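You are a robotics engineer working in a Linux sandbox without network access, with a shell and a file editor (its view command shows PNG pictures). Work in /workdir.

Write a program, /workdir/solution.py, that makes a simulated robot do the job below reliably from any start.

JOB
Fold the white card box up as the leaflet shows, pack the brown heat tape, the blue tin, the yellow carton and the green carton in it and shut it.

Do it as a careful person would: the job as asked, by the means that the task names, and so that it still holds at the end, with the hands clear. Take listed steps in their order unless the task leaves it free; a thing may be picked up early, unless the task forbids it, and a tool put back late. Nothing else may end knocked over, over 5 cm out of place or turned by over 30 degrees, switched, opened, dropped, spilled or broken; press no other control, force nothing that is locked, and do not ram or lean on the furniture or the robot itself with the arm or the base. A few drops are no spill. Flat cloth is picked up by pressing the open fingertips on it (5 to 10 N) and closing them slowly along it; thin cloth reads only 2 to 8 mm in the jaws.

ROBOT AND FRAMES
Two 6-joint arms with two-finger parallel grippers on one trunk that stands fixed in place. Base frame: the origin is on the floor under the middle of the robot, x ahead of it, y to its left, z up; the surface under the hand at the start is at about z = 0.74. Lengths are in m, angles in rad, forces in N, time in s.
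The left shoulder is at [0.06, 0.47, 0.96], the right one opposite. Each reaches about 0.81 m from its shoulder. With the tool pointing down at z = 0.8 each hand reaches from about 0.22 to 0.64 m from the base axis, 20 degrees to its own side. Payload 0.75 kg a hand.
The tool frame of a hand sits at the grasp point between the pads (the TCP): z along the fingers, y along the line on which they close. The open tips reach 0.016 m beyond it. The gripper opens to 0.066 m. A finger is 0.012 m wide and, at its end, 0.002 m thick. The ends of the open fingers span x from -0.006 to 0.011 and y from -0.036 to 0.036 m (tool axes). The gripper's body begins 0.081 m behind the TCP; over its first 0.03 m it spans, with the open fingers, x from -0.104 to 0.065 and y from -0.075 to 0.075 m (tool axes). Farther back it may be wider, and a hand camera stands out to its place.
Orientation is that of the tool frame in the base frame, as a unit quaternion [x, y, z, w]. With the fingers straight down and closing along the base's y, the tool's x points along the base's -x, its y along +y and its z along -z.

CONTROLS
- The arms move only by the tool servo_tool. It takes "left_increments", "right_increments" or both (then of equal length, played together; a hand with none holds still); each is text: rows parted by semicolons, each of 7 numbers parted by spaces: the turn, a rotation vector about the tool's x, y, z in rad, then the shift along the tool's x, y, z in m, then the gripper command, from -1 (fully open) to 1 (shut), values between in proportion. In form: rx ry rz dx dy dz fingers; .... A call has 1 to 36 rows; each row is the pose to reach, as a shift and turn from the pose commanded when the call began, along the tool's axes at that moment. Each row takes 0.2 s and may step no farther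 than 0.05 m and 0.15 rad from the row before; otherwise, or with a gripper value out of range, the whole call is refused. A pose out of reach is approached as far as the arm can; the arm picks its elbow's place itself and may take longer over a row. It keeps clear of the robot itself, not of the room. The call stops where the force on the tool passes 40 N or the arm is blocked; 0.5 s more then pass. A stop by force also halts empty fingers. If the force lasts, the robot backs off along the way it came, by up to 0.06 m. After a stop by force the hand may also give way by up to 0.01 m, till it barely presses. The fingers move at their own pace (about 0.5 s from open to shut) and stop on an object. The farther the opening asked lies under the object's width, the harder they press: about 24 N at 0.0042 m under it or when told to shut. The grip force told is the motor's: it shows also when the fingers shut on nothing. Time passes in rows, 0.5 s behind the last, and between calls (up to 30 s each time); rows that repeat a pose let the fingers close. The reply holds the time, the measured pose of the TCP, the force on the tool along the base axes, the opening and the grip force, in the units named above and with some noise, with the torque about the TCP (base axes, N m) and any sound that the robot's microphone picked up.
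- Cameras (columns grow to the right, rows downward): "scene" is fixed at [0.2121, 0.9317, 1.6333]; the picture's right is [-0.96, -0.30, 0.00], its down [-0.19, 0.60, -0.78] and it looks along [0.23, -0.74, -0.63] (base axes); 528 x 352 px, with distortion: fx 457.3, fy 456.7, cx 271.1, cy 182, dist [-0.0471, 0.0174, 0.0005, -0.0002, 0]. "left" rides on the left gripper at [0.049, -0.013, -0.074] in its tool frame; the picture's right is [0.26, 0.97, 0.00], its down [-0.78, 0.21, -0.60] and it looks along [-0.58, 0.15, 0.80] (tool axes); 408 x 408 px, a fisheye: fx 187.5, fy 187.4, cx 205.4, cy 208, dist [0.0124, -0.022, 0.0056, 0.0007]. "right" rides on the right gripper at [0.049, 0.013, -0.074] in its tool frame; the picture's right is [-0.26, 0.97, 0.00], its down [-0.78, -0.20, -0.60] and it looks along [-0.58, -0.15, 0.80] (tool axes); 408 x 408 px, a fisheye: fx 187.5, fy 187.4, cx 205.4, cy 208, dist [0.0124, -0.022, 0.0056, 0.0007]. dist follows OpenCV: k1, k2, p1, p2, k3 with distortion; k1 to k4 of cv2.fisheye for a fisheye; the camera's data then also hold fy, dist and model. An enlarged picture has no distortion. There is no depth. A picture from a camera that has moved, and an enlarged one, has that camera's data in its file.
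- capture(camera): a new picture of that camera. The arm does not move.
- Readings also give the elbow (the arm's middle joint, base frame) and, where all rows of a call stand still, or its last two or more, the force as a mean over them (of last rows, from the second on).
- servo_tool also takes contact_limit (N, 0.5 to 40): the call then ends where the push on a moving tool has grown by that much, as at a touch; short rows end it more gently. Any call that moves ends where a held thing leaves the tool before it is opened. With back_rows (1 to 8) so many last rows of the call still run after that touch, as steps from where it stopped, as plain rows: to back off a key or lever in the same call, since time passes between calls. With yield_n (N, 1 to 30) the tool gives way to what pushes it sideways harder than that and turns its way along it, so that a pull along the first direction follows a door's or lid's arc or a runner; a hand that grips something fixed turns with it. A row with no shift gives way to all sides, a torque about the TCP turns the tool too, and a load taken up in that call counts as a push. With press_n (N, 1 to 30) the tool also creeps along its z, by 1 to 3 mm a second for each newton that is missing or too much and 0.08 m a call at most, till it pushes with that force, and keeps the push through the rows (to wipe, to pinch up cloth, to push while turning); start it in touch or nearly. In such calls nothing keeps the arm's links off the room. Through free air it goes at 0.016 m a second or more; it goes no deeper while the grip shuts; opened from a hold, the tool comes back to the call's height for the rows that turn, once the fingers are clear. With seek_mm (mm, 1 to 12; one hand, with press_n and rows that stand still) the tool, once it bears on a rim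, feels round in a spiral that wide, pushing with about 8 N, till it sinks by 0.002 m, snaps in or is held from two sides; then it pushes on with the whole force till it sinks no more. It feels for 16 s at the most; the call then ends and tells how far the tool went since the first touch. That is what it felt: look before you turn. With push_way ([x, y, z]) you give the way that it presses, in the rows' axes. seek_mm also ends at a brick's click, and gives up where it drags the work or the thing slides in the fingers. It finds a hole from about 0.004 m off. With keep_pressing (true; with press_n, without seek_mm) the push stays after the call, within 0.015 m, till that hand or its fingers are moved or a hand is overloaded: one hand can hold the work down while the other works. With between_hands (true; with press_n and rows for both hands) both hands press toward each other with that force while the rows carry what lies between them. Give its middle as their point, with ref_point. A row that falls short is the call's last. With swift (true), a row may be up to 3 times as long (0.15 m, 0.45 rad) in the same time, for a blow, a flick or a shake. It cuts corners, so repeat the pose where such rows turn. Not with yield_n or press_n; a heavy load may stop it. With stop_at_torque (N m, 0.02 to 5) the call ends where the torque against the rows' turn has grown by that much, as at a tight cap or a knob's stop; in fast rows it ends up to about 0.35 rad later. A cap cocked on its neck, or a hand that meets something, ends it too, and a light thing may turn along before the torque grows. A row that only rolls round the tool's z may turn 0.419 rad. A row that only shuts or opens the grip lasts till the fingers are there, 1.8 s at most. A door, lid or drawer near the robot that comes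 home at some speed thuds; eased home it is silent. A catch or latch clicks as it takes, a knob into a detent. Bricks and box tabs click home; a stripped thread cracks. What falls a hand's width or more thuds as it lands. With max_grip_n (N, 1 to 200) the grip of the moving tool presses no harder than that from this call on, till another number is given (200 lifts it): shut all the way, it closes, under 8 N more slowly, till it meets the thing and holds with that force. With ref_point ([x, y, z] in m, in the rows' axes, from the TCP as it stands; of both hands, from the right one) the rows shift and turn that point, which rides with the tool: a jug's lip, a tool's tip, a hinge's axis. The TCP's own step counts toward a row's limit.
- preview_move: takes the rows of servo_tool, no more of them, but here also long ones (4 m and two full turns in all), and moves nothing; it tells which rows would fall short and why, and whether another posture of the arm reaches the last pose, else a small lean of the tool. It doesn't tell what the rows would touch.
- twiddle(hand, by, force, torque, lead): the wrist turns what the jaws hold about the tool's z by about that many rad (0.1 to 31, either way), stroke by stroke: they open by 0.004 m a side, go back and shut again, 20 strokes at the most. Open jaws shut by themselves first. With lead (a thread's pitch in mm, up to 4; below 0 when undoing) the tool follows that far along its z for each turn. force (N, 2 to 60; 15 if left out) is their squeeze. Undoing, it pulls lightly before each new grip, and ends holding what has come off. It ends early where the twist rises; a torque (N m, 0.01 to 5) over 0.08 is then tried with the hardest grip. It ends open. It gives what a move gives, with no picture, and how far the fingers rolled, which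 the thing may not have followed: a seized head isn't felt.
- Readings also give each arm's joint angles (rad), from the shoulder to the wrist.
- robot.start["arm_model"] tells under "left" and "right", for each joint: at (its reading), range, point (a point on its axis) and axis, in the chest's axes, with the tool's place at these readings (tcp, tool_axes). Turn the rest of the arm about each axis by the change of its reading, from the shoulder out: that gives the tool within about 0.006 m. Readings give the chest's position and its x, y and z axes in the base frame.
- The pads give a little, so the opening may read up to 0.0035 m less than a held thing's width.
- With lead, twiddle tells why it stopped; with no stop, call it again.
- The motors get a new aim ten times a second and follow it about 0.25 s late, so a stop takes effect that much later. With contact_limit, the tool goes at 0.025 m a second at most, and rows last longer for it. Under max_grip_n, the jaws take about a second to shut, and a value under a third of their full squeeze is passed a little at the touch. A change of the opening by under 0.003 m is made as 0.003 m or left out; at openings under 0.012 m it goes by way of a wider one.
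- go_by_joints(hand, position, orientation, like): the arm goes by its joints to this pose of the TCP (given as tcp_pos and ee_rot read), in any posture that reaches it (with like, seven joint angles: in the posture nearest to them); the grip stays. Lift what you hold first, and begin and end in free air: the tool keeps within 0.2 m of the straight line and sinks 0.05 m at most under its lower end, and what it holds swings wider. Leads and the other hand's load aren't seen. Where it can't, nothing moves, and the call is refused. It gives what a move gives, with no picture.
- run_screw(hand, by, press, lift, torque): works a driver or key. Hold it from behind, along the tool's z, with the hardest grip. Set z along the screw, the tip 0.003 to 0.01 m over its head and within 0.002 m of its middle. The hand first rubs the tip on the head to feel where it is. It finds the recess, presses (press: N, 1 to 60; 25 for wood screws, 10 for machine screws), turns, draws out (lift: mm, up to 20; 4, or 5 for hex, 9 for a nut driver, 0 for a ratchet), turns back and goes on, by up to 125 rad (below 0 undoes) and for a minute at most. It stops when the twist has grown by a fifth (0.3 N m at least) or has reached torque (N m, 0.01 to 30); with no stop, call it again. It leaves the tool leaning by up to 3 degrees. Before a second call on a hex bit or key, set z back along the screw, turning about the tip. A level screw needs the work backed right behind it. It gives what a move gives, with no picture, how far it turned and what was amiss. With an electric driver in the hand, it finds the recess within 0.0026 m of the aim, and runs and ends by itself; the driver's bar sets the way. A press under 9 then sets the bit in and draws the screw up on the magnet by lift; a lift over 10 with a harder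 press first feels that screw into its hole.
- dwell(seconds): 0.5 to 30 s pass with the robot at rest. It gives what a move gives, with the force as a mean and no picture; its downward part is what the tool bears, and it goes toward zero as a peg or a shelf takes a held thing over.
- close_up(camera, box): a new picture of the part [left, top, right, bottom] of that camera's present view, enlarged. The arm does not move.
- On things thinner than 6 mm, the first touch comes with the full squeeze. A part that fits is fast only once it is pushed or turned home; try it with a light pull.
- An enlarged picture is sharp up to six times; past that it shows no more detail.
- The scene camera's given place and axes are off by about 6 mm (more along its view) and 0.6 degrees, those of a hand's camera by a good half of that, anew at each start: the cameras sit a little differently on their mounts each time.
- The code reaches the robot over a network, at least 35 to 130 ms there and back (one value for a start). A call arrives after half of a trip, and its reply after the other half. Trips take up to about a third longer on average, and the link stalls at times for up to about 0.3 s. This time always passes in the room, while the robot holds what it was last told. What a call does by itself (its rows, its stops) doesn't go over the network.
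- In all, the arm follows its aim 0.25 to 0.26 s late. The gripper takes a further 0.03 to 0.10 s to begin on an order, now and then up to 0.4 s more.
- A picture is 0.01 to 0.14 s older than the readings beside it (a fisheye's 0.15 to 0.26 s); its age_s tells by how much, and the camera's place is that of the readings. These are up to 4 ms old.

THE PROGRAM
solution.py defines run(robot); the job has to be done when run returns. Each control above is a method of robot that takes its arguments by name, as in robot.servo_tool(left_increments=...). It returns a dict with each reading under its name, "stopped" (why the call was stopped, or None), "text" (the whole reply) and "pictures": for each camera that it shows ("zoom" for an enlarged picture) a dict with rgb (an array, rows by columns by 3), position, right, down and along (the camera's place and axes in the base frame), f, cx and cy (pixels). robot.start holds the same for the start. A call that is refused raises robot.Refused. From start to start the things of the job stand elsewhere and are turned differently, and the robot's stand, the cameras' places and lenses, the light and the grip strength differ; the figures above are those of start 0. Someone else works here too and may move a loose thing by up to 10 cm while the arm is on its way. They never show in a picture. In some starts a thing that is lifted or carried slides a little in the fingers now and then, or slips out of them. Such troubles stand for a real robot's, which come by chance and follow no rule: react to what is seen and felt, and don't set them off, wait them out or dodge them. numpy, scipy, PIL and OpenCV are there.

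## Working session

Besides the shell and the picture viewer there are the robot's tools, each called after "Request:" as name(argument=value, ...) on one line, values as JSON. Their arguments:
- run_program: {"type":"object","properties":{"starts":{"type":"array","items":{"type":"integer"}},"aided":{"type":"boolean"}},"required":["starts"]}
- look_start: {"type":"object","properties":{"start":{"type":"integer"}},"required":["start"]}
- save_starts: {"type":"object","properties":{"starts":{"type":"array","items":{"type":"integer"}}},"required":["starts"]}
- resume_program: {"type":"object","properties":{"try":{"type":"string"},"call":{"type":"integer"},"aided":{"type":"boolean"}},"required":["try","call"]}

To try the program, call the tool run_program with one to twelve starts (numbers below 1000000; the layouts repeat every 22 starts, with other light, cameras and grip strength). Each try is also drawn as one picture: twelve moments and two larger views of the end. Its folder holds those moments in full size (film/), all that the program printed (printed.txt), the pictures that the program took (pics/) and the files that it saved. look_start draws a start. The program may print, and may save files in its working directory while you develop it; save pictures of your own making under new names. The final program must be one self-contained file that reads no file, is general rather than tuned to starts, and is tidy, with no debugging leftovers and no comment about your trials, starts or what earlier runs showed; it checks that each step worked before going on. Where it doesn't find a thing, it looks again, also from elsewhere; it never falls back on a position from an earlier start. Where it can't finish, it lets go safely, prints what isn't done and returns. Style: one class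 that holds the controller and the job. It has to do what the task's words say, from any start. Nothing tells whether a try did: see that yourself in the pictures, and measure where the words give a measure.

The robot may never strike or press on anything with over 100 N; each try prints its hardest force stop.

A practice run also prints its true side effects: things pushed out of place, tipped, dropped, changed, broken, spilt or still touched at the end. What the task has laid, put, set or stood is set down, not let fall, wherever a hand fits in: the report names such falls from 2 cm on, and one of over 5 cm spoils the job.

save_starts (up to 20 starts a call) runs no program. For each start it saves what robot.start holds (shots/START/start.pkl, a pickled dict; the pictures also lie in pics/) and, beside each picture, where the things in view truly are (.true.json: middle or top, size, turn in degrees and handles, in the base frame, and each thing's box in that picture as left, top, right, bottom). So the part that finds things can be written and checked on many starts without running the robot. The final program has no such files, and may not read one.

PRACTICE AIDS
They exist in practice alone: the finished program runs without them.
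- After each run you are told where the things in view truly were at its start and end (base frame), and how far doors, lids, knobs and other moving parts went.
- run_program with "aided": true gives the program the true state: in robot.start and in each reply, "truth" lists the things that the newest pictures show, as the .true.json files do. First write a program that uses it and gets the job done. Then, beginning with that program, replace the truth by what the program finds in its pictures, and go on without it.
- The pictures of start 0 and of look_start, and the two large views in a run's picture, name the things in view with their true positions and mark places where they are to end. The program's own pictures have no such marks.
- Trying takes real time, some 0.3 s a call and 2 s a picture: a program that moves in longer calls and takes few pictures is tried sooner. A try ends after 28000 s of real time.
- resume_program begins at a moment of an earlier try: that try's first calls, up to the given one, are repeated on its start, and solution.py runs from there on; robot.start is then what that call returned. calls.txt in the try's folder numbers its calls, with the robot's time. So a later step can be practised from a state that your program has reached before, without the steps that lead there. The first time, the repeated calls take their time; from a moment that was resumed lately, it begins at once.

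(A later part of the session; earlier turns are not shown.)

```bash
cd /workdir; cat src/c_job.py | sed -n 520,970p
```

```text
                self.move(speed=0.02, hold=5, left=[leaned(-5, shut, shut), leaned(-6, shut, shut, pushes.pop(0))])
                self.note('back', 'left'); self.peek('left', 'back')
                if self.heard.count('click') >= 2 or not pushes:
                    break
            else:
                self.move(speed=0.03, hold=1, left=leaned(-5, width, -MM))
                widths = np.linspace(width, shut, 7)[1:]
                self.move(speed=0.02, hold=4, left=[leaned(lean, w, 6 * MM) for lean, w in zip((-5, -5, -4, -2, 1, 3), widths)])
                self.note('pried', 'left'); self.peek('left', 'pried')
        width = self.opening['left']
        held = leaned(0, width)[0]
        self.move(speed=0.03, hold=2, left=[(held, width + 3 * MM), (shift(18 * MM * Z) @ held, width + 6 * MM),
                                            (shift(32 * MM * Z) @ held, JAW_MAX)])
        self.move(speed=0.08, hold=2, left=shift(74 * MM * Z) @ held)

    def seat_front(self, attempt):
        """Press the rolled wall down till its tabs click home."""
        self.stand_by('right')
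        on = self.at((0, 0.066, 0.0405), self.leaning('left', 0))
        self.arrive('left', shift(8 * MM * Z) @ on, JAW_MAX)
        self.move(speed=0.015, hold=4, left=[on] + [(on, None, -force * Z) for force in np.linspace(0, 20 + 4 * attempt, 5)])
        self.note('seat', 'left'); self.peek('left', 'seat')
        self.let_go('left')
        for name in FRONT:
            self.expect(name, 89.5, 0.7)
        if attempt > 1 or self.heard.count('click') >= 2:
            self.locked = (*FRONT, 'front ear+', 'front ear-', 'side+', 'side-')

    def fold_front(self):
        self.heard = ''
        self.until('raising the front wall', lambda: self.fold('front') > 25, self.raise_front, FRONT)
        self.until('rolling the front wall over', lambda: self.fold('front') > 82 and self.front_shape().sum() > 255, self.roll_front, FRONT)
        self.until('locking the front wall', lambda: self.locked, self.seat_front)
        for hand in HANDS:
            self.stand_by(hand)

    # ------------------------------------------------------------ the back wall and the lid

    def raise_back(self, attempt):
        """Swing the lid and the back wall up by the near wing."""
        top, rest = 76, 45

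        def pinch(back, opening=0.0, up=0.0):
            R = self.box()[:3, :3] @ self.leaning('right', np.interp(back, (0, top), (10, -18)))
            tip = apply(self.frames_with(back=back)['wing-'], (-0.0963, -0.16, 0)) + R[:, 2] * 6 * MM + up * Z
            return pose(R, tip - R @ TIP), opening

        start = self.fold('back')
        self.arrive('right', *pinch(start, 0.03, 0.04))
        self.hold_down('left', 0.03, 0.02, lean=26, opening=0.04, force=14)
        self.move(speed=0.05, right=pinch(start, 0.03))
        self.move(speed=0.01, grip=8, hold=4, right=pinch(start, 0, MM))
        self.move(speed=0.05, grip=8, hold=25, right=[pinch(a) for a in np.linspace(start, top, 11)])
        self.note('lifted', 'right'); self.peek('right', 'lifted')
        self.move(speed=0.06, grip=8, right=[pinch(a) for a in np.linspace(top, rest, 5)])
        free = pinch(rest)[0]
        self.move(speed=0.06, hold=2, right=[(free, 0.025), shift(self.box()[:3, :3] @ (0, 0.025, 0.03)) @ free])
        self.expect('back', 33, 7)
        self.expect('lid', 0, 3)
        self.expect('wing-', 91, 4)
        self.look('right', MM)

    def bring_lid(self):
        """Push the back wall upright and the lid most of the way over, while the left hand keeps the box in place."""
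        R = self.box()[:3, :3] @ self.leaning('right', 55)

        def under(back, lid):
            end = apply(self.frames_with(back=back, lid=lid)['lid'], (0, -0.244, -CARD / 2))
            return pose(R, end - R @ np.array([-8.2, 0, -4]) * MM), 0.04

        def behind(back, lid, along, force=0.0):
            frame = self.frames_with(back=back, lid=lid)['lid']
            return pose(R, apply(frame, (0, -0.1097 - along, -CARD / 2 - 4 * MM)) - R @ TIP), 0.04, force * frame[:3, 2]

        steady = self.leaning('left', 42)
        self.arrive('left', self.at((0, 0.068, 0.075), steady), 0.05, hold=2)
        self.look('left')
        on = self.at((0, 0.068, 0.043), steady)
        self.move(speed=0.03, hold=1, left=[on, (on, 0.05, self.box()[:3, :3] @ (0, -2, -12))])
        back, lid = self.fold('back'), self.fold('lid')
        if back + lid < 55:
            path = [under(back - 6, 0), under(back, 0), under(back + 6, 4), under(back + 13, 9),
                    behind(back + 20, 14, 0.113), behind(back + 26, 14, 0.08), behind(66, 12, 0.05, 1)]
        else:
            path = [behind(back - 6, lid, 0.05), behind(back, lid, 0.05)]
        self.arrive('right', shift(self.box()[:3, :3] @ (0, -0.02, 0.005)) @ path[0][0], 0.04)
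        self.move(speed=0.06, hold=2, right=path)
        shapes = np.maximum((back, min(lid, 72)), ((78, 16), (88, 32), (90, 45), (90, 58), (90, 72)))
        self.move(speed=0.05, hold=2, right=[behind(*shape, 0.048, 2) for shape in shapes])
        self.expect('back', 88, 2)
        self.expect('lid', 66, 6)
        for side in '+-':
            self.expect('back ear' + side, 90, 2)
        self.move(speed=0.03, hold=1, left=[(shift(MM * Y) @ on, 0.05), self.at((0, 0.095, 0.065), steady)])

    def roof(self, lid, flap, wider=0.0, up=0.0):
        """The left hand astride the lid's end: one fingertip on the lid, the other on the flap."""
        frames = self.frames_with(back=89, lid=lid, flap=flap)
        on_lid, on_flap = apply(frames['lid'], (0, -0.2266, -CARD / 2)), apply(frames['flap'], (0, -0.2616, -CARD / 2))
        x = -self.box()[:3, 0]
        z = np.cross(x, unit(on_flap - on_lid))
        R = axes(-np.sign(z[2]) * z, x)
        return pose(R, (on_lid + on_flap) / 2 - up * R[:, 2] - R @ TIP), np.linalg.norm(on_flap - on_lid) + wider

    def tuck_flap(self):
        """With the right hand behind the back wall, the left bends the flap in past the front wall and presses the lid home."""
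        forward_ = self.box()[:3, 1]

        def backstop(off, height, force=0.0):
            return self.at((0, -0.0765 - off, height), self.leaning('right', 48)), 0.05, force * forward_

        def bend(lid, flap, force, down=0.0):
            return *self.roof(lid, flap), -force * forward_ - down * Z

        flap = self.fold('flap')
        self.arrive('left', *self.roof(self.fold('lid'), flap, 0.02, 0.04), hold=2)
        self.look('left')
        lid = self.fold('lid') + 4
        if not 45 < lid < 86:
            raise Setback('it has not come over')
        self.move(speed=0.03, hold=2, left=[self.roof(lid - 4, flap, 0.014, 0.025), self.roof(lid, flap, 0.014)])
        away = shift(8 * MM * (Z - forward_)) @ self.planned('right')
        self.move(speed=0.05, hold=1, right=[away, backstop(0.012, 0.052), backstop(0.012, 0.03), backstop(0, 0.03)])
        self.peek('left', 'behind')
        self.move(speed=0.012, hold=3, left=[bend(70, flap, 0), bend(72, 108, 1.8)], right=[backstop(0, 0.03), backstop(0, 0.03, 1.8)])
        self.peek('left', 'bent')
        self.move(speed=0.02, hold=3, left=[bend(79, 108, 1.8), bend(85, 108, 1.8, 2)])
        self.peek('left', 'low')
        level = axes(-Z, -X)
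        self.move(speed=0.02, hold=3, left=[bend(85, 108, 0, 1), (self.at((0, 0.057, 0.05), turn(-X * 8 * DEG) @ level), 0.03, -2 * Z),
                                            self.at((0, 0.054, 0.046), level), (self.at((0, 0.054, 0.0395), level), 0.03, -10 * Z)])
        self.note('pressed', 'left'); self.peek('left', 'pressed')
        self.move(speed=0.05, right=(shift(0.02 * Z - 0.03 * forward_) @ self.planned('right'), 0.05))

    def shut_lid(self, attempt):
        if self.fold('back') + self.fold('lid') < 160:
            self.bring_lid()
            self.tuck_flap()
        else:
            on = self.at((0, 0.054, 0.0395), axes(-Z, -X))
            self.arrive('left', shift(35 * MM * Z) @ on, 0.03)
            self.move(speed=0.02, hold=3, left=[on, (on, None, -10 * Z)])
        self.let_go('left')
        for name, angle in (('back', 88), ('lid', 93), ('flap', 86), ('wing+', 92), ('wing-', 92)):
            self.expect(name, angle, 3)
        self.overlook('left')
        try:
            shut = not self.in_sight(self.look('left', 6 * MM, least=0.55))
        except Setback:
            shut = False
        if not shut:
            for name, angle in (('back', 48), ('lid', 42), ('flap', 72)):
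                self.expect(name, angle, 10)
            raise Setback('it has sprung open')

    # ------------------------------------------------------------ the things to pack

    def find_items(self):
        """Look over the table, from one place after another, till all the things to pack have been seen."""
        best = {item.name: 0.0 for item in self.items}
        for hand, ahead in (('left', 22), ('right', 22), ('left', 0), ('right', 0), ('left', -15), ('right', 35)):
            self.overlook(hand, ahead)
            view = self.picture(hand)
            for item in self.items:
                place, fill = self.see_item(view, item, np.array([0.48, 0.05, TABLE_Z]), 0.36)
                self.tell(item, place, fill)
                if fill > best[item.name]:
                    best[item.name] = fill
                    self.record(item, place)
            if min(best.values()) > 0.5:
                break
        missing = [name for name, fill in best.items() if fill < 0.33]
        if missing:
            raise Trouble(f'the {missing[0]} cannot be found')
        self.free_x = max(self.free_x, *(item.pose[0, 3] for item in self.items))

    def in_sight(self, view):
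        """How many of the things a picture shows in their places."""
        return sum(self.see_item(view, item, item.pose[:3, 3], 0.01)[1] > 0.3 for item in self.items)

    def record(self, item, place):
        """Note where a thing lies, with its foot on the box's floor or on the table, whichever is under it."""
        inside = covers(0, apply(inv(self.box()), place[None, :3, 3]))[0]
        item.pose = shift((TABLE_Z + inside * CARD - place[2, 3]) * Z) @ place
        item.in_box = inv(self.box()) @ item.pose if inside else None

    def grasp(self, place, heading, lean, height=4 * MM):
        """Tool pose at a thing in this place, leaning towards the heading, where the hand's camera is."""
        R = turn(Z * heading) @ turn(Y * lean * DEG) @ axes(-Z, X)
        return pose(R, place[:3, 3] + (height + 5 * MM * np.sin(lean * DEG)) * Z - R @ TIP)

    def room(self, hand, tool, opening, item):
        """How much room a hand has in this pose among the box, the other things and the stands behind them."""
        if not in_reach(self.arm[hand], tool):
            return -np.inf
        fingers, body = apply(tool, finger_points(opening)), apply(tool, HAND_BODY)
        fingers = np.r_[fingers, apply(tool, np.linspace(-0.5, 0.5, 27)[:, None] * opening * Y)]
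        frames, others = self.frames(), [other for other in self.items if other is not item]
        return min(distance_to_box(frames, fingers[fingers[:, 2] > TABLE_Z + 0.012]), distance_to_box(frames, body) - 6 * MM,
                   body[:, 2].min() - TABLE_Z - 0.02, self.free_x + 0.04 - (body[:, 0] - 0.55 * (body[:, 2] - TABLE_Z)).max(),
                   *(distance_to_item(other, fingers) for other in others))

    def best_hold(self, item, start, goal, carried):
        """The hand, and its heading and lean at the start and at the goal, that leave most room; None if there is none."""
        def costs(hand, place, heading, opening):
            rooms = {lean: self.room(hand, self.grasp(place, heading, lean, height), opening, item) for lean in leans}
            return {lean: abs(lean - 12) / 2 + 6 * max(6 - room / MM, 0) for lean, room in rooms.items() if room > 0}

        options = []
        leans, height = (range(0, 31, 6), 4 * MM) if carried else (range(0, 46, 9), ITEM_HEIGHT)
        openings = item.width + np.array([14, 6]) * MM if carried else (item.span, item.span)
        for hand in HANDS:
            home = np.arctan2(*(self.arm[hand].point[1] - start[:3, 3])[1::-1])
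            headings = home + np.arange(-3, 4) * 20 * DEG
            if carried and not item.round:
                headings = rotvec(start)[2] + np.array([0, np.pi])
            for heading in (h for h in headings if abs(wrap(h - home)) < 110 * DEG):
                turned = rotvec(goal)[2] + SIDE[hand] * np.pi / 2 if carried else heading
                starts = costs(hand, start, heading, openings[0])
                ends = costs(hand, goal, turned, openings[1]) if starts else {}
                options += [SimpleNamespace(cost=starts[a] + ends[b] + abs(a - b) + 8 * abs(wrap(heading - turned)), hand=hand,
                                            heading=heading, turned=turned, lean=a, end=b, height=height, opening=openings[0])
                            for a in starts for b in ends if not carried or abs(a - b) < 7]
        return min(options, key=lambda option: option.cost, default=None)

    def see_again(self, hand, item, near):
        """Where a thing lies that should be near this pose. Glare can hide it, so the camera may try another side."""
        here, seen = self.planned(hand), []
        for roll in (0, 35, -35):
            if roll:
                self.travel(hand, [(self.lifted(hand, here @ pose(turn(Z * roll * DEG)), 15 * MM), JAW_MAX)], hold=3)
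            seen.append(self.see_item(self.picture(hand), item, near[:3, 3], 0.04))
            self.tell(item, *seen[-1])
            if not 0.1 < seen[-1][1] < 0.5:
                break
        place, fill = max(seen, key=lambda found: found[1])
        if fill < 0.35:
            raise Setback('it is not where it was')
        return place

    def approach(self, item, hold):
        """Bring a hand down to a thing, after a close look has shown that it still lies there."""
        hand = hold.hand
        self.note_plan(item, hold)
        self.stand_by(OTHER[hand])
        self.reach(hand, self.lifted(hand, self.grasp(item.pose, hold.heading, hold.lean), 45 * MM), JAW_MAX, hold=3)
        place = self.see_again(hand, item, item.pose)
        turned = 0 if item.round else wrap(2 * rotvec(place @ inv(item.pose))[2]) / 2
        if np.linalg.norm(gap(place, item.pose)[:3]) > 12 * MM or abs(turned) > 12 * DEG:
            raise Setback('it has been moved')
        self.record(item, place)
        hold.heading += turned
        self.move(speed=0.06, hold=1, **{hand: (self.grasp(place, hold.heading, hold.lean, 23 * MM), hold.opening)})
        self.settle(hand, within=1.5 * MM)
        self.move(speed=0.04, hold=1, **{hand: self.grasp(place, hold.heading, hold.lean, hold.height)})
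        self.settle(hand, within=2 * MM, tries=1)
        self.note('at', hand)

    def leave(self, hand, item, place):
        """Lift a hand off a thing, and see where that has come to lie."""
        start = self.planned(hand)
        self.move(speed=0.08, hold=3, **{hand: [start, self.lifted(hand, start, 45 * MM), (self.lifted(hand, start, 60 * MM), JAW_MAX)]})
        self.record(item, self.see_again(hand, item, place))

    def free_track(self, item, step):
        """Whether a thing can slide so far without meeting the box, the other things or what lies around."""
        x, y, _ = item.pose[:3, 3] + step
        if x > self.free_x or not min(-0.16, item.pose[1, 3]) <= y <= max(0.25, item.pose[1, 3]):
            return False
        track = np.concatenate([item_rim(item, shift(t * step) @ item.pose) for t in np.linspace(0.3, 1, 6)])
        return (all(distance_to_item(other, track) > 3 * MM for other in self.items if other is not item)
                and distance_to_box(self.frames(), track + CARD / 2 * Z) > 2 * MM)

    def shove(self, item, suits):
        """Slide a thing under the fingertips to the nearest free place that suits."""
        ways = [turn(Z * angle) @ X for angle in np.arange(0, 360, 15) * DEG]
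        for step in (far * way for far in np.arange(0.015, 0.17, 0.01) for way in ways):
            goal = shift(step) @ item.pose
            hold = self.free_track(item, step) and suits(goal) and self.best_hold(item, item.pose, goal, carried=False)
            if hold:
                break
        else:
            raise Trouble(f'there is no free place for the {item.name}')
        self.approach(item, hold)
        start, end = self.planned(hold.hand), self.grasp(goal, hold.heading, hold.end, hold.height)
        push = 2 * unit(step) - 5 * Z
        self.move(speed=0.05, hold=2, **{hold.hand: [(start, None, -5 * Z), (blend(start, end, 0.1), None, push), (end, None, push)]})
        self.note('shoved', hold.hand)
        self.leave(hold.hand, item, goal)

    def holds(self, hand, item):
        return -6 * MM < self.opening[hand] - item.width < 5 * MM

    def lower(self, hand, tool):
        self.move(speed=0.05, hold=1, **{hand: [shift(40 * MM * Z) @ tool, shift(22 * MM * Z) @ tool]})
        self.settle(hand, within=1.2 * MM)
        self.move(speed=0.03, hold=2, **{hand: [tool, (tool, 0, -2 * Z)]})
        self.note('down', hand)

    def release(self, hand, item, place):
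        self.carrying = False
        self.move(speed=0.03, hold=3, **{hand: (self.planned(hand), item.width + 6 * MM)})
        self.leave(hand, item, place)

    def carry(self, item, goal, hold):
        """Take a thing, carry it just over the height of the box's walls, and set it down at the goal.

        If the box is no longer there, or something is in the way, the thing is put back where it lay."""
        def check():
            if not self.holds(hand, item):
                raise Setback('it is not in the fingers')

        hand, box = hold.hand, self.box()
        self.approach(item, hold)
        origin, taken = item.pose, self.planned(hand)
        self.move(hold=6, grip=ITEM_GRIP, **{hand: (taken, 0)})
        self.note('gripped', hand, item.width)
        check()
        self.carrying = True
        start, over = (shift((TABLE_Z + CARRY - place[2, 3]) * Z) @ place for place in (origin, goal))
        path = [self.grasp(start, hold.heading, hold.lean), self.grasp(over, hold.turned, hold.end)]
        u, v, _ = apply(inv(box), origin[:3, 3])
        if u > 0.1 and v < -0.06:
            beside = shift(box[:3, :3] @ (0.125 - u, -0.05 - v, 0)) @ start
            path.insert(1, self.lifted(hand, self.grasp(beside, rotvec(goal)[2] + SIDE[hand] * 115 * DEG, max(hold.lean, hold.end)), 0))
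        path = [shift(self.miss(hand)[2] * Z) @ stop for stop in path]
        in_hand = apply(inv(self.tool(hand)), origin[:3, 3]) * (1, 0, 1)
        try:
            self.move(speed=0.1, hold=3, **{hand: path})
            check()
            self.look(hand, 1.5 * MM, least=0.45)
            if not self.lies_at(box, 10 * MM):
                raise Setback('the box has been moved')
            goal = self.box() @ inv(box) @ goal
            down = self.grasp(goal, hold.turned, hold.end)
            self.lower(hand, shift(goal[:3, 3] - apply(down, in_hand)) @ down)
        except Setback:
            if self.holds(hand, item):
                self.move(speed=0.08, **{hand: [(stop, 0) for stop in path[::-1]]})
                self.lower(hand, taken)
                self.release(hand, item, origin)
            raise
        item.moves += 1
        self.release(hand, item, goal)

    def bring(self, what, item, done, move):
        """Move a thing till it is where it is wanted, finding everything anew if it gets lost on the way."""
        def step(attempt):
            try:
                move(item)
            except Setback as setback:
                print(f'{what}: {setback}')
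                self.withdraw()
                self.find_box()
                self.find_items()

        self.until(what, lambda: done(item), step, tries=8)

    def clear_way(self, places):
        """Set aside the things that lie where the blank or the fingers will be at these working places."""
        poses = [blend(a, b, t) for a, b in zip([self.box()] + places, places) for t in np.linspace(0.2, 1, 5)]
        swept = np.concatenate([apply(box, RIMS.at) for box in poses] + [apply(box, FINGER_SPOTS) for box in places])
        for item in self.items:
            self.bring(f'setting the {item.name} aside', item, lambda item: distance_to_item(item, swept) > 3 * MM,
                       lambda item: self.shove(item, lambda place: distance_to_item(item, swept, place) > 10 * MM))

    def inside(self, item, place):
        u, v = np.abs(apply(inv(self.box()), item_corners(item, place))[:, :2] - (0, -5 * MM)).max(0)
        return u < 70 * MM and v < 63 * MM

    def slot(self, item):
        """The place in the box that is nearest to the one meant for a thing, and as free of the others as can be."""
        def cost(step):
            place = self.box() @ pose(turn(Z * np.pi / 2), (*(item.slot + step), CARD / 2))
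            room = min(distance_to_item(other, item_rim(item, place)) for other in self.items if other is not item)
            return np.linalg.norm(step) + 10 * max(4 * MM - room, 0) + (not self.inside(item, place))

        steps = np.arange(-0.036, 0.037, 0.003)
        return self.box() @ shift((*(item.slot + min(((u, v) for u in steps for v in steps), key=cost)), CARD / 2))

    def packed(self, item):
        """In its place in the box, or in the box where it cannot be put any better."""
        return self.inside(item, item.pose) and (item.moves > 2 or np.linalg.norm(gap(item.pose, self.slot(item))[:2]) < 7 * MM
                                                 or not self.best_hold(item, item.pose, self.slot(item), carried=True))

    def pack_item(self, item):
        def handy(place):
            nearby = [shift(5 * MM * way) @ place for way in (X, -X, Y, -Y)]
            return all(self.best_hold(item, start, goal, carried=True) for start in nearby)

        goal = self.slot(item)
        hold = self.best_hold(item, item.pose, goal, carried=True)
        if hold:
            self.carry(item, goal, hold)
        else:
            self.shove(item, handy)

    def pack(self):
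        self.find_items()
        for item in self.items:
            self.bring(f'packing the {item.name}', item, self.packed, self.pack_item)
        self.overlook('left')
        if self.in_sight(self.look('left')) < len(self.items):
            raise Setback('not everything is in the box')

    # ------------------------------------------------------------ the job

    def prepare_table(self):
        self.get_bearings()
        self.places = [pose(turn(Z * yaw * DEG), (0.379, y, TABLE_Z + CARD / 2)) for y, yaw in ((0.063, -5), (0.105, 0), (0.06, -5))]
        self.find_items()
        self.clear_way(self.places)
        self.slide_box(self.places[0])

    def make_lid(self):
        self.slide_box(self.places[1])
        self.crease_lid()
        self.slide_box(self.places[2])
        self.until('raising the back wall', lambda: self.fold('back') > 22, self.raise_back, ['back', 'lid'])

    def shut(self):
        self.until('shutting the lid', lambda: self.fold('back') > 80 and self.fold('back') + self.fold('lid') > 174,
                   self.shut_lid, ['back', 'lid', 'flap'])

    def see_through(self, what, step):
        """Whether a step of the job got done; after a mishap it is taken up again from how things stand."""
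        for attempt in range(3):
            try:
                if attempt:
                    self.recover()
                step()
                self.save(what)
                return True
            except (Trouble, self.robot.Refused) as trouble:
                print(f'{what}: {trouble}')
        return False

    def do_job(self):
        steps = [('making room', self.prepare_table), ('folding the sides', self.fold_sides), ('folding the ears', self.fold_ears),
                 ('folding the front wall', self.fold_front), ('folding the back wall and the lid', self.make_lid),
                 ('packing', self.pack), ('shutting the box', self.shut)][self.stage:]
        while steps and self.see_through(*steps[0]):
            steps.pop(0)
            self.stage += 1
        self.see_through('taking the hands away', self.withdraw)
        print('Not done: ' + ', '.join(what for what, _ in steps) if steps else 'The box is folded, packed and shut.')
```

```bash
cd /workdir; cat src/a_base.py
```

```text
import re
import time
from types import SimpleNamespace

import cv2
import numpy as np
from scipy.spatial.transform import Rotation

MM, DEG = 1e-3, np.pi / 180
X, Y, Z = np.eye(3)
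HANDS = ('left', 'right')
OTHER = {'left': 'right', 'right': 'left'}
SIDE = {'left': 1, 'right': -1}
TABLE_Z, TABLE_NEAR = 0.74, 0.3
ANYWHERE = 0.21


# ---------------------------------------------------------------- poses

def unit(v):
    v = np.asarray(v, float)
    return v / np.linalg.norm(v, axis=-1, keepdims=True)


def turn(vector):
    return cv2.Rodrigues(np.asarray(vector, float))[0]


def rotvec(T):
    return Rotation.from_matrix(T[:3, :3]).as_rotvec()


def pose(R=None, p=(0, 0, 0)):
    T = np.eye(4)
    if R is not None:
        T[:3, :3] = R
    T[:3, 3] = p
    return T


def shift(v):
    return pose(None, v)


def inv(T):
    return pose(T[:3, :3].T, -T[:3, :3].T @ T[:3, 3])


def apply(T, points):
    return np.asarray(points, float) @ T[:3, :3].T + T[:3, 3]


def about(point, axis, angle):
    R = turn(np.asarray(axis, float) * angle)
    return pose(R, point - R @ point)


def gap(A, B):
    """Shift and turn that lead from pose A to pose B."""
    return np.r_[B[:3, 3] - A[:3, 3], rotvec(B @ inv(A))]


def blend(A, B, t):
    g = t * gap(A, B)
    return pose(turn(g[3:]) @ A[:3, :3], A[:3, 3] + g[:3])


def axes(z, x):
    """Tool axes with the fingers along z and the camera's side of the hand towards x."""
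    z = unit(z)
    x = unit(x - z * np.dot(x, z))
    return np.c_[x, np.cross(z, x), z]


def wrap(angle):
    return (angle + np.pi) % (2 * np.pi) - np.pi


# ---------------------------------------------------------------- arms

JOINTS = [0, 1, 3, 4, 5, 6]
STIFFNESS = np.array([48, 200, 205, 20, 37, 14.0])
JAW_MAX, WRIST_REACH = 66 * MM, 0.598
TIP = np.array([3.6, 0, 16]) * MM


def make_arm(model, chest):
    at, limits, point, axis = (np.array(model[key], float)[JOINTS] for key in ('at', 'range', 'point', 'axis'))
    tool = pose(Rotation.from_matrix(np.array(model['tool_axes']).T).as_matrix(), model['tcp'])
    return SimpleNamespace(at=at, limits=limits, point=apply(chest, point), tool=chest @ tool,
                           axis=np.array([unit(chest[:3, :3] @ a) for a in axis]))


def forward(arm, q):
    """Tool pose, Jacobian and the joints' places at these joint angles."""
    T, directions, points = np.eye(4), [], []
    for point, axis, angle in zip(arm.point, arm.axis, q - arm.at):
        directions.append(T[:3, :3] @ axis)
        points.append(T[:3, :3] @ point + T[:3, 3])
        T = T @ about(point, axis, angle)
    T, directions, points = T @ arm.tool, np.array(directions), np.array(points)
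    return T, np.vstack([np.cross(directions, T[:3, 3] - points).T, directions.T]), points


def in_reach(arm, tool):
    """Whether the wrist gets there with the elbow short of straight and the shoulder short of its stop."""
    wrist = apply(tool, -0.2 * Z) - arm.point[1]
    span = np.linalg.norm(wrist)
    return span < WRIST_REACH - 5 * MM and np.arcsin(wrist[2] / span) + np.arccos((span + 0.0036 / span) / 0.612) > 13.5 * DEG


def servo_lag(arm, q, sense):
    """How far each joint's aim has to lead it, against sag and against friction in the given sense."""
    T, _, points = forward(arm, q)
    out = np.array([np.cos(q[0]) * X + np.sin(q[0]) * np.cross(arm.axis[0], X)])[0]
    levers = (np.array([points[2], points[3], points[4], T[:3, 3]]) - points[1]) @ out
    load = levers @ (6.4, 4.4, 5.9, 3.2)
    sag = np.array([0, 0.73 - 0.16 * load, 0.08, 0, 0, 0])
    return (sag + sense * np.array([0.26, 0.26 + 0.06 * load, 0.38, 0.12, 0.12, 0.25])) * DEG


def finger_corners(side, opening):
    """Corners of one finger in the tool's axes."""
    rings = ((16, -1.3, 8.5, 0, 2), (-36, -19.3, 19.4, 4.9, 24), (-50, -30, 30, 6, 27), (-81, -22, 22, 6, 27))
    return np.array([(x * MM, side * (opening / 2 + y * MM), z * MM)
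                     for z, *edge in rings for x in edge[:2] for y in edge[2:]])


def finger_points(opening, sides=(1, -1)):
    """Points along the edges of the fingers' wedges, in the tool's axes."""
    rings = np.array([finger_corners(side, opening).reshape(4, 4, 3) for side in sides])
    t = np.linspace(0, 1, 27)[:, None, None, None]
    return (rings[:, 0] + t * (rings[:, 1] - rings[:, 0])).reshape(-1, 3)


def make_hand_body():
    """Points that fill the gripper's rail, its two camera housings and its palm, in the tool's axes."""
    blocks = (((-30, 30), (-75, 75), (-110, -81)), ((-106, -55), (-22, 22), (-135, -84)),
              ((30, 65), (-25, 25), (-100, -66)), ((-40, 40), (-40, 40), (-200, -110)), ((-30, 30), (-55, 55), (-81, -45)))
    grids = [np.meshgrid(*[np.linspace(a, b, (b - a) // 16 + 2) for a, b in block]) for block in blocks]
    return np.concatenate([np.reshape(grid, (3, -1)).T for grid in grids]) * MM


HAND_BODY = make_hand_body()


def finger_rims(opening):
    """Points on the fingertips' outline as the hand's camera sees it, with the direction of each."""
    points, directions = [], []
    for s in (1, -1):
        near, far = (np.array([x * MM, s * opening / 2, 16 * MM]) for x in (8.5, -1.3))
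        for start, way, first, last, sense in ((near + s * 2 * MM * Y, (0.21, s * 0.42, -1), 2, 26, s),
                                               (far, (-0.346, s * 0.095, -1), 2, 40, -s), (near, -X, 1.5, 8.3, -s)):
            points += [start + np.array(way) * t * MM for t in np.linspace(first, last, 14)]
            directions += [sense * unit(way)] * 14
    return np.array(points), np.array(directions)


# ---------------------------------------------------------------- cameras

def make_view(picture):
    rgb = np.asarray(picture['rgb'])
    frame = Rotation.from_matrix(np.c_[picture['right'], picture['down'], picture['along']]).as_matrix()
    return SimpleNamespace(rgb=rgb, size=np.array(rgb.shape[1::-1]), told=pose(frame, picture['position']),
                           f=np.array([picture['f'], picture.get('fy', picture['f'])]),
                           centre=np.array([picture['cx'], picture['cy']]),
                           dist=np.asarray(picture.get('dist', np.zeros(5)), float),
                           fisheye=picture.get('model') == 'fisheye')


def project(view, camera, points):
    P = apply(inv(camera), points)
    k, xy = view.dist, P[..., :2]
    if view.fisheye:
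        r = np.maximum(np.linalg.norm(xy, axis=-1, keepdims=True), 1e-9)
        a = np.arctan2(r, P[..., 2:])
        b = np.minimum(a, 1.4) ** 2
        xy = xy / r * a * (1 + b * (k[0] + b * (k[1] + b * (k[2] + b * k[3]))))
    else:
        xy = xy / np.maximum(P[..., 2:], 1e-3)
        r2 = np.minimum((xy ** 2).sum(-1, keepdims=True), 1.5)
        xy = xy * (1 + r2 * (k[0] + r2 * (k[1] + r2 * k[4]))) + 2 * xy * (xy @ k[[3, 2]])[..., None] + r2 * k[[3, 2]]
    return xy * view.f + view.centre


def project_with_slope(view, camera, points):
    pixels = project(view, camera, points)
    return pixels, np.stack([(project(view, camera, points + 1e-5 * e) - pixels) / 1e-5 for e in (X, Y, Z)], 2)


def shows(view, pixels, margin=3):
    inside = ((pixels > margin) & (pixels < view.size - 1 - margin)).all(-1)
    if view.fisheye:
        inside &= np.linalg.norm(pixels - view.centre, axis=-1) < 0.5 * view.size[0] + 10 - margin
    return inside


def sample(image, pixels):
    grid = pixels.reshape(len(pixels), -1, 2).astype(np.float32)
    values = cv2.remap(image, grid, None, cv2.INTER_LINEAR, borderMode=cv2.BORDER_REPLICATE)
    return values.reshape(pixels.shape[:-1] + image.shape[2:])


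def plan_view(view, camera, centre, half, cell):
    """A level grid about a point, its pixels in the picture, and which of them are free to see."""
    steps = np.arange(-half, half + 1) * cell
    grid = centre + np.stack([*np.meshgrid(steps, steps), np.zeros((len(steps),) * 2)], -1)
    pixels = project(view, camera, grid)
    return grid, pixels, shows(view, pixels) & (sample(view.mask, pixels) == 0)


def cast(points, eye, height):
    """Where the rays from the eye through these points meet a level plane."""
    return (eye + (points - eye) * (height - eye[2]) / np.minimum(points[:, 2:] - eye[2], -1e-3))[:, :2]


def best_match(image, kernel):
    """The greatest correlation with a kernel of odd size, and the cell that it is centred on."""
    padded = cv2.copyMakeBorder(image.astype(np.float32), *[len(kernel) // 2] * 4, cv2.BORDER_CONSTANT)
    score = cv2.matchTemplate(padded, kernel.astype(np.float32), cv2.TM_CCORR)
    return score.max(), np.unravel_index(score.argmax(), score.shape)


def find_falls(image, pixels, normals, reach, least, either=False):
    """Along each normal: the offset in pixels of the likeliest fall in the image, and its depth (0 for none)."""
    most = np.ceil(np.max(reach)) + 2
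    offsets = np.arange(-most, most + 0.1, 0.5)
    along = normals[:, ::-1] * (1, -1)
    profile = sum(sample(image, (pixels + k * along)[:, None] + normals[:, None] * offsets[:, None]) for k in (-1, 0, 1)) / 3
    fall, offsets = profile[:, :-4] - profile[:, 4:], offsets[3:-3]
    fall = np.where(np.reshape(either, (-1, 1)), np.abs(fall), fall)
    left, mid, right = fall[:, :-2], fall[:, 1:-1], fall[:, 2:]
    reach = np.reshape(reach, (-1, 1))
    peak = (mid >= left) & (mid > right) & (mid > least) & (np.abs(offsets) <= reach)
    rows, best = np.arange(len(pixels)), (peak * np.minimum(mid, 4 * least) * np.exp(-(offsets / reach) ** 2)).argmax(1)
    a, b, c = left[rows, best], mid[rows, best], right[rows, best]
    return offsets[best] + 0.25 * np.clip((c - a) / np.maximum(2 * b - a - c, 1e-6), -1, 1), b * peak[rows, best]


# ---------------------------------------------------------------- the box

CARD = 2.8 * MM
SIDE_U, EAR_V = 81.6 * MM, 68.4 * MM
FRONT = ('front', 'top', 'inner')
LOCKED = (90, 79, 101)
FRONT_SHAPES = DEG * np.array([LOCKED] + [(front, top, bend - top) for front in range(0, 76, 3) for bend in range(0, 141, 3)
                                          for top in [min(0.55 * bend, 57)]])
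LID_SHAPES = DEG * np.array([(88, 93)] + [(back, lid) for back in range(0, 91, 3) for lid in range(-5, back, 5)])
FRONT_HOLD = dict(u=0, v=-0.05, lean=40, opening=25 * MM, force=15)
FINGER_SPOTS = np.array([(138, 30, 0), (138, 55, 0), (126, -190, 0), (126, -213, 0), (0, 172, 0)]) * MM


def blank_panels():
    """name: (parent, point on its crease, way out from the crease, outline), in mm on the flat blank.

    u runs across the blank, v from the lid to the front wall; a name that ends in + lies at positive u."""
    def both(half):
        return half + [(-u, v) for u, v in reversed(half)]

    panels = {
        'base': (None, (0, 0), (0, 1), both([(81.6, -71.6), (81.6, 71.6)])),
        'front': ('base', (0, 71.6), (0, 1), both([(82.3, 71.6), (82.3, 109.7)])),
        'top': ('front', (0, 109.7), (0, 1), both([(78.2, 109.7), (78.2, 116.4)])),
        'inner': ('top', (0, 116.4), (0, 1), both([(78.2, 116.4), (75.2, 151.5)])),
        'back': ('base', (0, -71.6), (0, -1), both([(81.3, -109.7), (81.3, -71.6)])),
        'lid': ('back', (0, -109.7), (0, -1), both([(77.3, -242.6), (77.3, -109.7)])),
        'flap': ('lid', (0, -242.6), (0, -1), both([(60.3, -271.9), (71.8, -242.6)])),
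    }
    half = {
        'side': ('base', (81.6, 0), (1, 0), [(81.6, -68.4), (118.6, -68.4), (118.6, 68.4), (81.6, 68.4)]),
        'front ear': ('side', (100, 68.4), (0, 1),
                      [(84.1, 68.4), (116.8, 68.4), (116.8, 96.6), (106.8, 116.4), (84.1, 116.4)]),
        'back ear': ('side', (100, -68.4), (0, -1),
                     [(84.1, -113.2), (106.8, -113.2), (116.8, -93.2), (116.8, -68.4), (84.1, -68.4)]),
        'wing': ('lid', (77.3, -176), (1, 0), [(77.3, -235), (106.6, -223.9), (106.6, -148), (101, -136.9),
                                               (94.7, -127.7), (88.4, -120.6), (83, -116.9), (77.3, -115.8)]),
    }
    for name, (parent, point, way, outline) in half.items():
        for s, mark in ((1, '+'), (-1, '-')):
            panels[name + mark] = (parent + mark if parent == 'side' else parent, (s * point[0], point[1]),
                                   (s * way[0], way[1]), [(s * u, v) for u, v in outline[::s]])
    return panels


def make_panels():
    """The box as rigid panels on creases; its frame sits in the middle of the base's thickness."""
    drawn = blank_panels()
    names = list(drawn)
    P = SimpleNamespace(names=names, index={name: i for i, name in enumerate(names)})
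    P.parent = [P.index.get(p[0]) for p in drawn.values()]
    P.pivot = np.array([[*p[1], 0] for p in drawn.values()]) * MM
    P.way = np.array([[*p[2], 0] for p in drawn.values()], float)
    P.axis = np.cross(P.way, Z)
    P.outline = [np.array(p[3]) * MM for p in drawn.values()]
    P.outward = [np.array([unit((b - a)[::-1] * (1, -1)) for a, b in zip(o, np.roll(o, -1, 0))]) for o in P.outline]
    rings = [np.concatenate([np.linspace(a, b, 6, endpoint=False) for a, b in zip(o, np.roll(o, -1, 0))]) for o in P.outline]
    P.faces = [np.array([np.c_[ring, np.full(len(ring), w)] for w in (-CARD / 2, CARD / 2)]) for ring in rings]
    P.moved_by = np.zeros((len(names),) * 2)
    for i in range(1, len(names)):
        P.moved_by[i] = P.moved_by[P.parent[i]]
        P.moved_by[i, i] = 1
    return P


PANELS = make_panels()


def covers(i, points, grow=0.0):
    outward = PANELS.outward[i]
    return (points[:, :2] @ outward.T - (PANELS.outline[i] * outward).sum(1) < grow).all(1)


def make_rims():
    """Points along the panels' rims on the flat blank; those on a crease name the panel that turns about it."""
    lines = [(i, a, b) for i, o in enumerate(PANELS.outline) for a, b in zip(o, np.roll(o, -1, 0))]
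    for u in (26.4, -62.6):
        slot = np.array([(u, 62.6), (u, 67.2), (u + 36.2, 67.2), (u + 36.2, 62.6)]) * MM
        lines += [(0, a, b) for a, b in zip(slot, np.roll(slot, -1, 0))]
        lines.append((PANELS.index['inner'], np.array([u + 33, 154.5]) * MM, np.array([u + 3, 154.5]) * MM))
    rims = []
    for i, a, b in lines:
        along, n = unit(b - a), max(1, int(np.linalg.norm(b - a) / (4 * MM)))
        for p in a + (b - a) * ((np.arange(n) + 0.5) / n)[:, None]:
            beyond = (p + 0.5 * MM * along[::-1] * (1, -1))[None]
            across = [j for j in range(len(PANELS.names)) if j != i and covers(j, beyond)[0]]
            crease = 0 if not across else i if PANELS.parent[i] == across[0] else across[0]
            if not (0.15 < p[1] < 0.153 and 0.025 < abs(p[0]) < 0.064):
                rims.append([i, crease, *p, 0, *along, 0])
    rims = np.array(rims)
    return SimpleNamespace(panel=rims[:, 0].astype(int), crease=rims[:, 1].astype(int), at=rims[:, 2:5], along=rims[:, 5:])


RIMS = make_rims()


def panel_frames(box, folds):
    """For each panel, the map from the flat blank to where it is now."""
    frames = [box]
    for i in range(1, len(PANELS.names)):
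        frames.append(frames[PANELS.parent[i]] @ about(PANELS.pivot[i], PANELS.axis[i], folds[i]))
    return np.array(frames)


def hidden_by_box(frames, eye, points, own=None, grow=0.5 * MM):
    hidden = np.zeros(len(points), bool)
    for i, frame in enumerate(frames):
        back = inv(frame)
        e, p = apply(back, eye), apply(back, points)
        for w in (-0.45 * CARD, 0.45 * CARD):
            t = (w - e[2]) / (p[:, 2] - e[2] + 1e-12)
            hidden |= (t > 0) & (t < 0.998) & covers(i, e + t[:, None] * (p - e), grow) & (own != i)
    return hidden


def seen_rims(frames, eye, only=None):
    """The box's visible outlines: cut rims of the faces that look at the eye, creases that turn away from it,
    and both edges of the finished front wall's bright top.

    Gives their places, directions along and outward, panels, and whether they may show only faintly."""
    pivots = np.einsum('nij,nj->ni', frames[:, :3, :3], PANELS.pivot) + frames[:, :3, 3]
    heights = ((eye - pivots) * frames[:, :3, 2]).sum(1)
    turns_away = heights * heights[[0] + PANELS.parent[1:]] < 0
    front, top, inner = (PANELS.index[name] for name in FRONT)
    rolled = frames[top, 2, 2] < -0.95
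    pick = (RIMS.crease == 0) | (RIMS.crease == RIMS.panel) & turns_away[RIMS.panel]
    if rolled:
        pick = pick & (RIMS.crease != inner) | (RIMS.panel == top)
    if only is not None:
        pick &= only[RIMS.panel]
    panel, cut = RIMS.panel[pick], RIMS.crease[pick] == 0
    ridge = rolled & (panel == top) & ~cut
    R = frames[panel, :3, :3]
    points = np.einsum('nij,nj->ni', R, RIMS.at[pick]) + frames[panel, :3, 3]
    along = np.einsum('nij,nj->ni', R, RIMS.along[pick])
    rays, beyond = unit(points - eye), np.cross(along, R[:, :, 2])
    outward = unit(np.cross(along, rays))
    outward *= np.sign((outward * beyond).sum(1))[:, None]
    face = np.sign(heights[panel])[:, None] * R[:, :, 2]
    points = points + np.select([cut[:, None], ridge[:, None]], [face, face + 0.7 * beyond], outward) * CARD / 2
    seen = ~hidden_by_box(frames, eye, points + ~cut[:, None] * outward * 1.5 * MM, panel)
    flutes = cut & ((rays * beyond).sum(1) < -0.25)
    seen &= ~cut | flutes | (np.abs((rays * R[:, :, 2]).sum(1)) > 0.04)
    faint = ~flutes & ~ridge & hidden_by_box(frames, eye, eye + 5 * (points + 1.5 * MM * outward - eye), panel)
    faint |= rolled & (panel == front)
    return points[seen], along[seen], outward[seen], panel[seen], faint[seen]


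def silhouette(view, camera, frames, only):
    """Where these panels cover the picture."""
    image = np.zeros(view.rgb.shape[:2], np.uint8)
    for i in np.flatnonzero(only):
        pixels = project(view, camera, apply(frames[i], PANELS.faces[i]))
        for face in np.round(8 * np.clip(pixels, -2000, 2000)).astype(np.int32):
            cv2.fillPoly(image, [face], 1, shift=3)
    return image


def distance_to_box(frames, points):
    """How near the nearest of these points comes to the card."""
    least = np.inf
    for frame, outline, outward in zip(frames, PANELS.outline, PANELS.outward):
        p = apply(inv(frame), points)
        beside = np.maximum((p[:, :2] @ outward.T - (outline * outward).sum(1)).max(1), 0)
        least = min(least, np.hypot(beside, np.maximum(np.abs(p[:, 2]) - CARD / 2, 0)).min())
    return least


# ---------------------------------------------------------------- the things to pack

ITEM_HEIGHT, CARRY, ITEM_GRIP = 16 * MM, 47 * MM, 18


def make_items():
    """Each with its outline (x along its length), its place in the box, and a test of its colour.

    The tests take log(red / green) and log(green / blue) against the white card and are positive on the thing."""
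    def yellowish(r, g):
        return g - 0.62 - 3 * np.maximum(r - 0.2, 0)

    circle = np.array([(np.cos(a), np.sin(a)) for a in np.arange(20) * np.pi / 10])
    square = np.array([(1, 1), (-1, 1), (-1, -1), (1, -1)])
    listed = (('brown heat tape', circle, (47, 47), 30, (-30, 28), lambda r, g: np.min([2 * (r - 0.6 * g - 0.07), g, 0.5 - r], 0)),
              ('blue tin', circle, (45, 45), 0, (31, 29), lambda r, g: np.minimum(-r - 0.14, 0.02 - g)),
              ('yellow carton', square, (56, 34), 0, (-31, -30), lambda r, g: yellowish(r, g) / 3),
              ('green carton', square, (62, 38), 0, (31, -30), lambda r, g: np.minimum(-r - 0.08, g - 0.04)))
    return [SimpleNamespace(name=name, round=shape is circle, outline=shape * size * MM / 2, width=size[1] * MM,
                            hole=hole * MM, span=(hole + 6 if hole else 16) * MM,
                            slot=np.array(slot) * MM, colour=colour, pose=None, in_box=None, moves=0)
            for name, shape, size, hole, slot, colour in listed]


def item_corners(item, place, height=0.0):
    return apply(place, np.c_[item.outline, np.full(len(item.outline), height)])


def item_rim(item, place):
    corners = item_corners(item, place)
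    return np.concatenate([t * corners + (1 - t) * np.roll(corners, 1, 0) for t in np.arange(0, 1, 1 if item.round else 0.2)])


def distance_to_item(item, points, place=None):
    p = apply(inv(item.pose if place is None else place), points)
    if item.round:
        beside = np.linalg.norm(p[:, :2], axis=1) - item.width / 2
    else:
        beside = (np.abs(p[:, :2]) - item.outline[0]).max(1)
    return np.maximum(beside, p[:, 2] - ITEM_HEIGHT).min()
```

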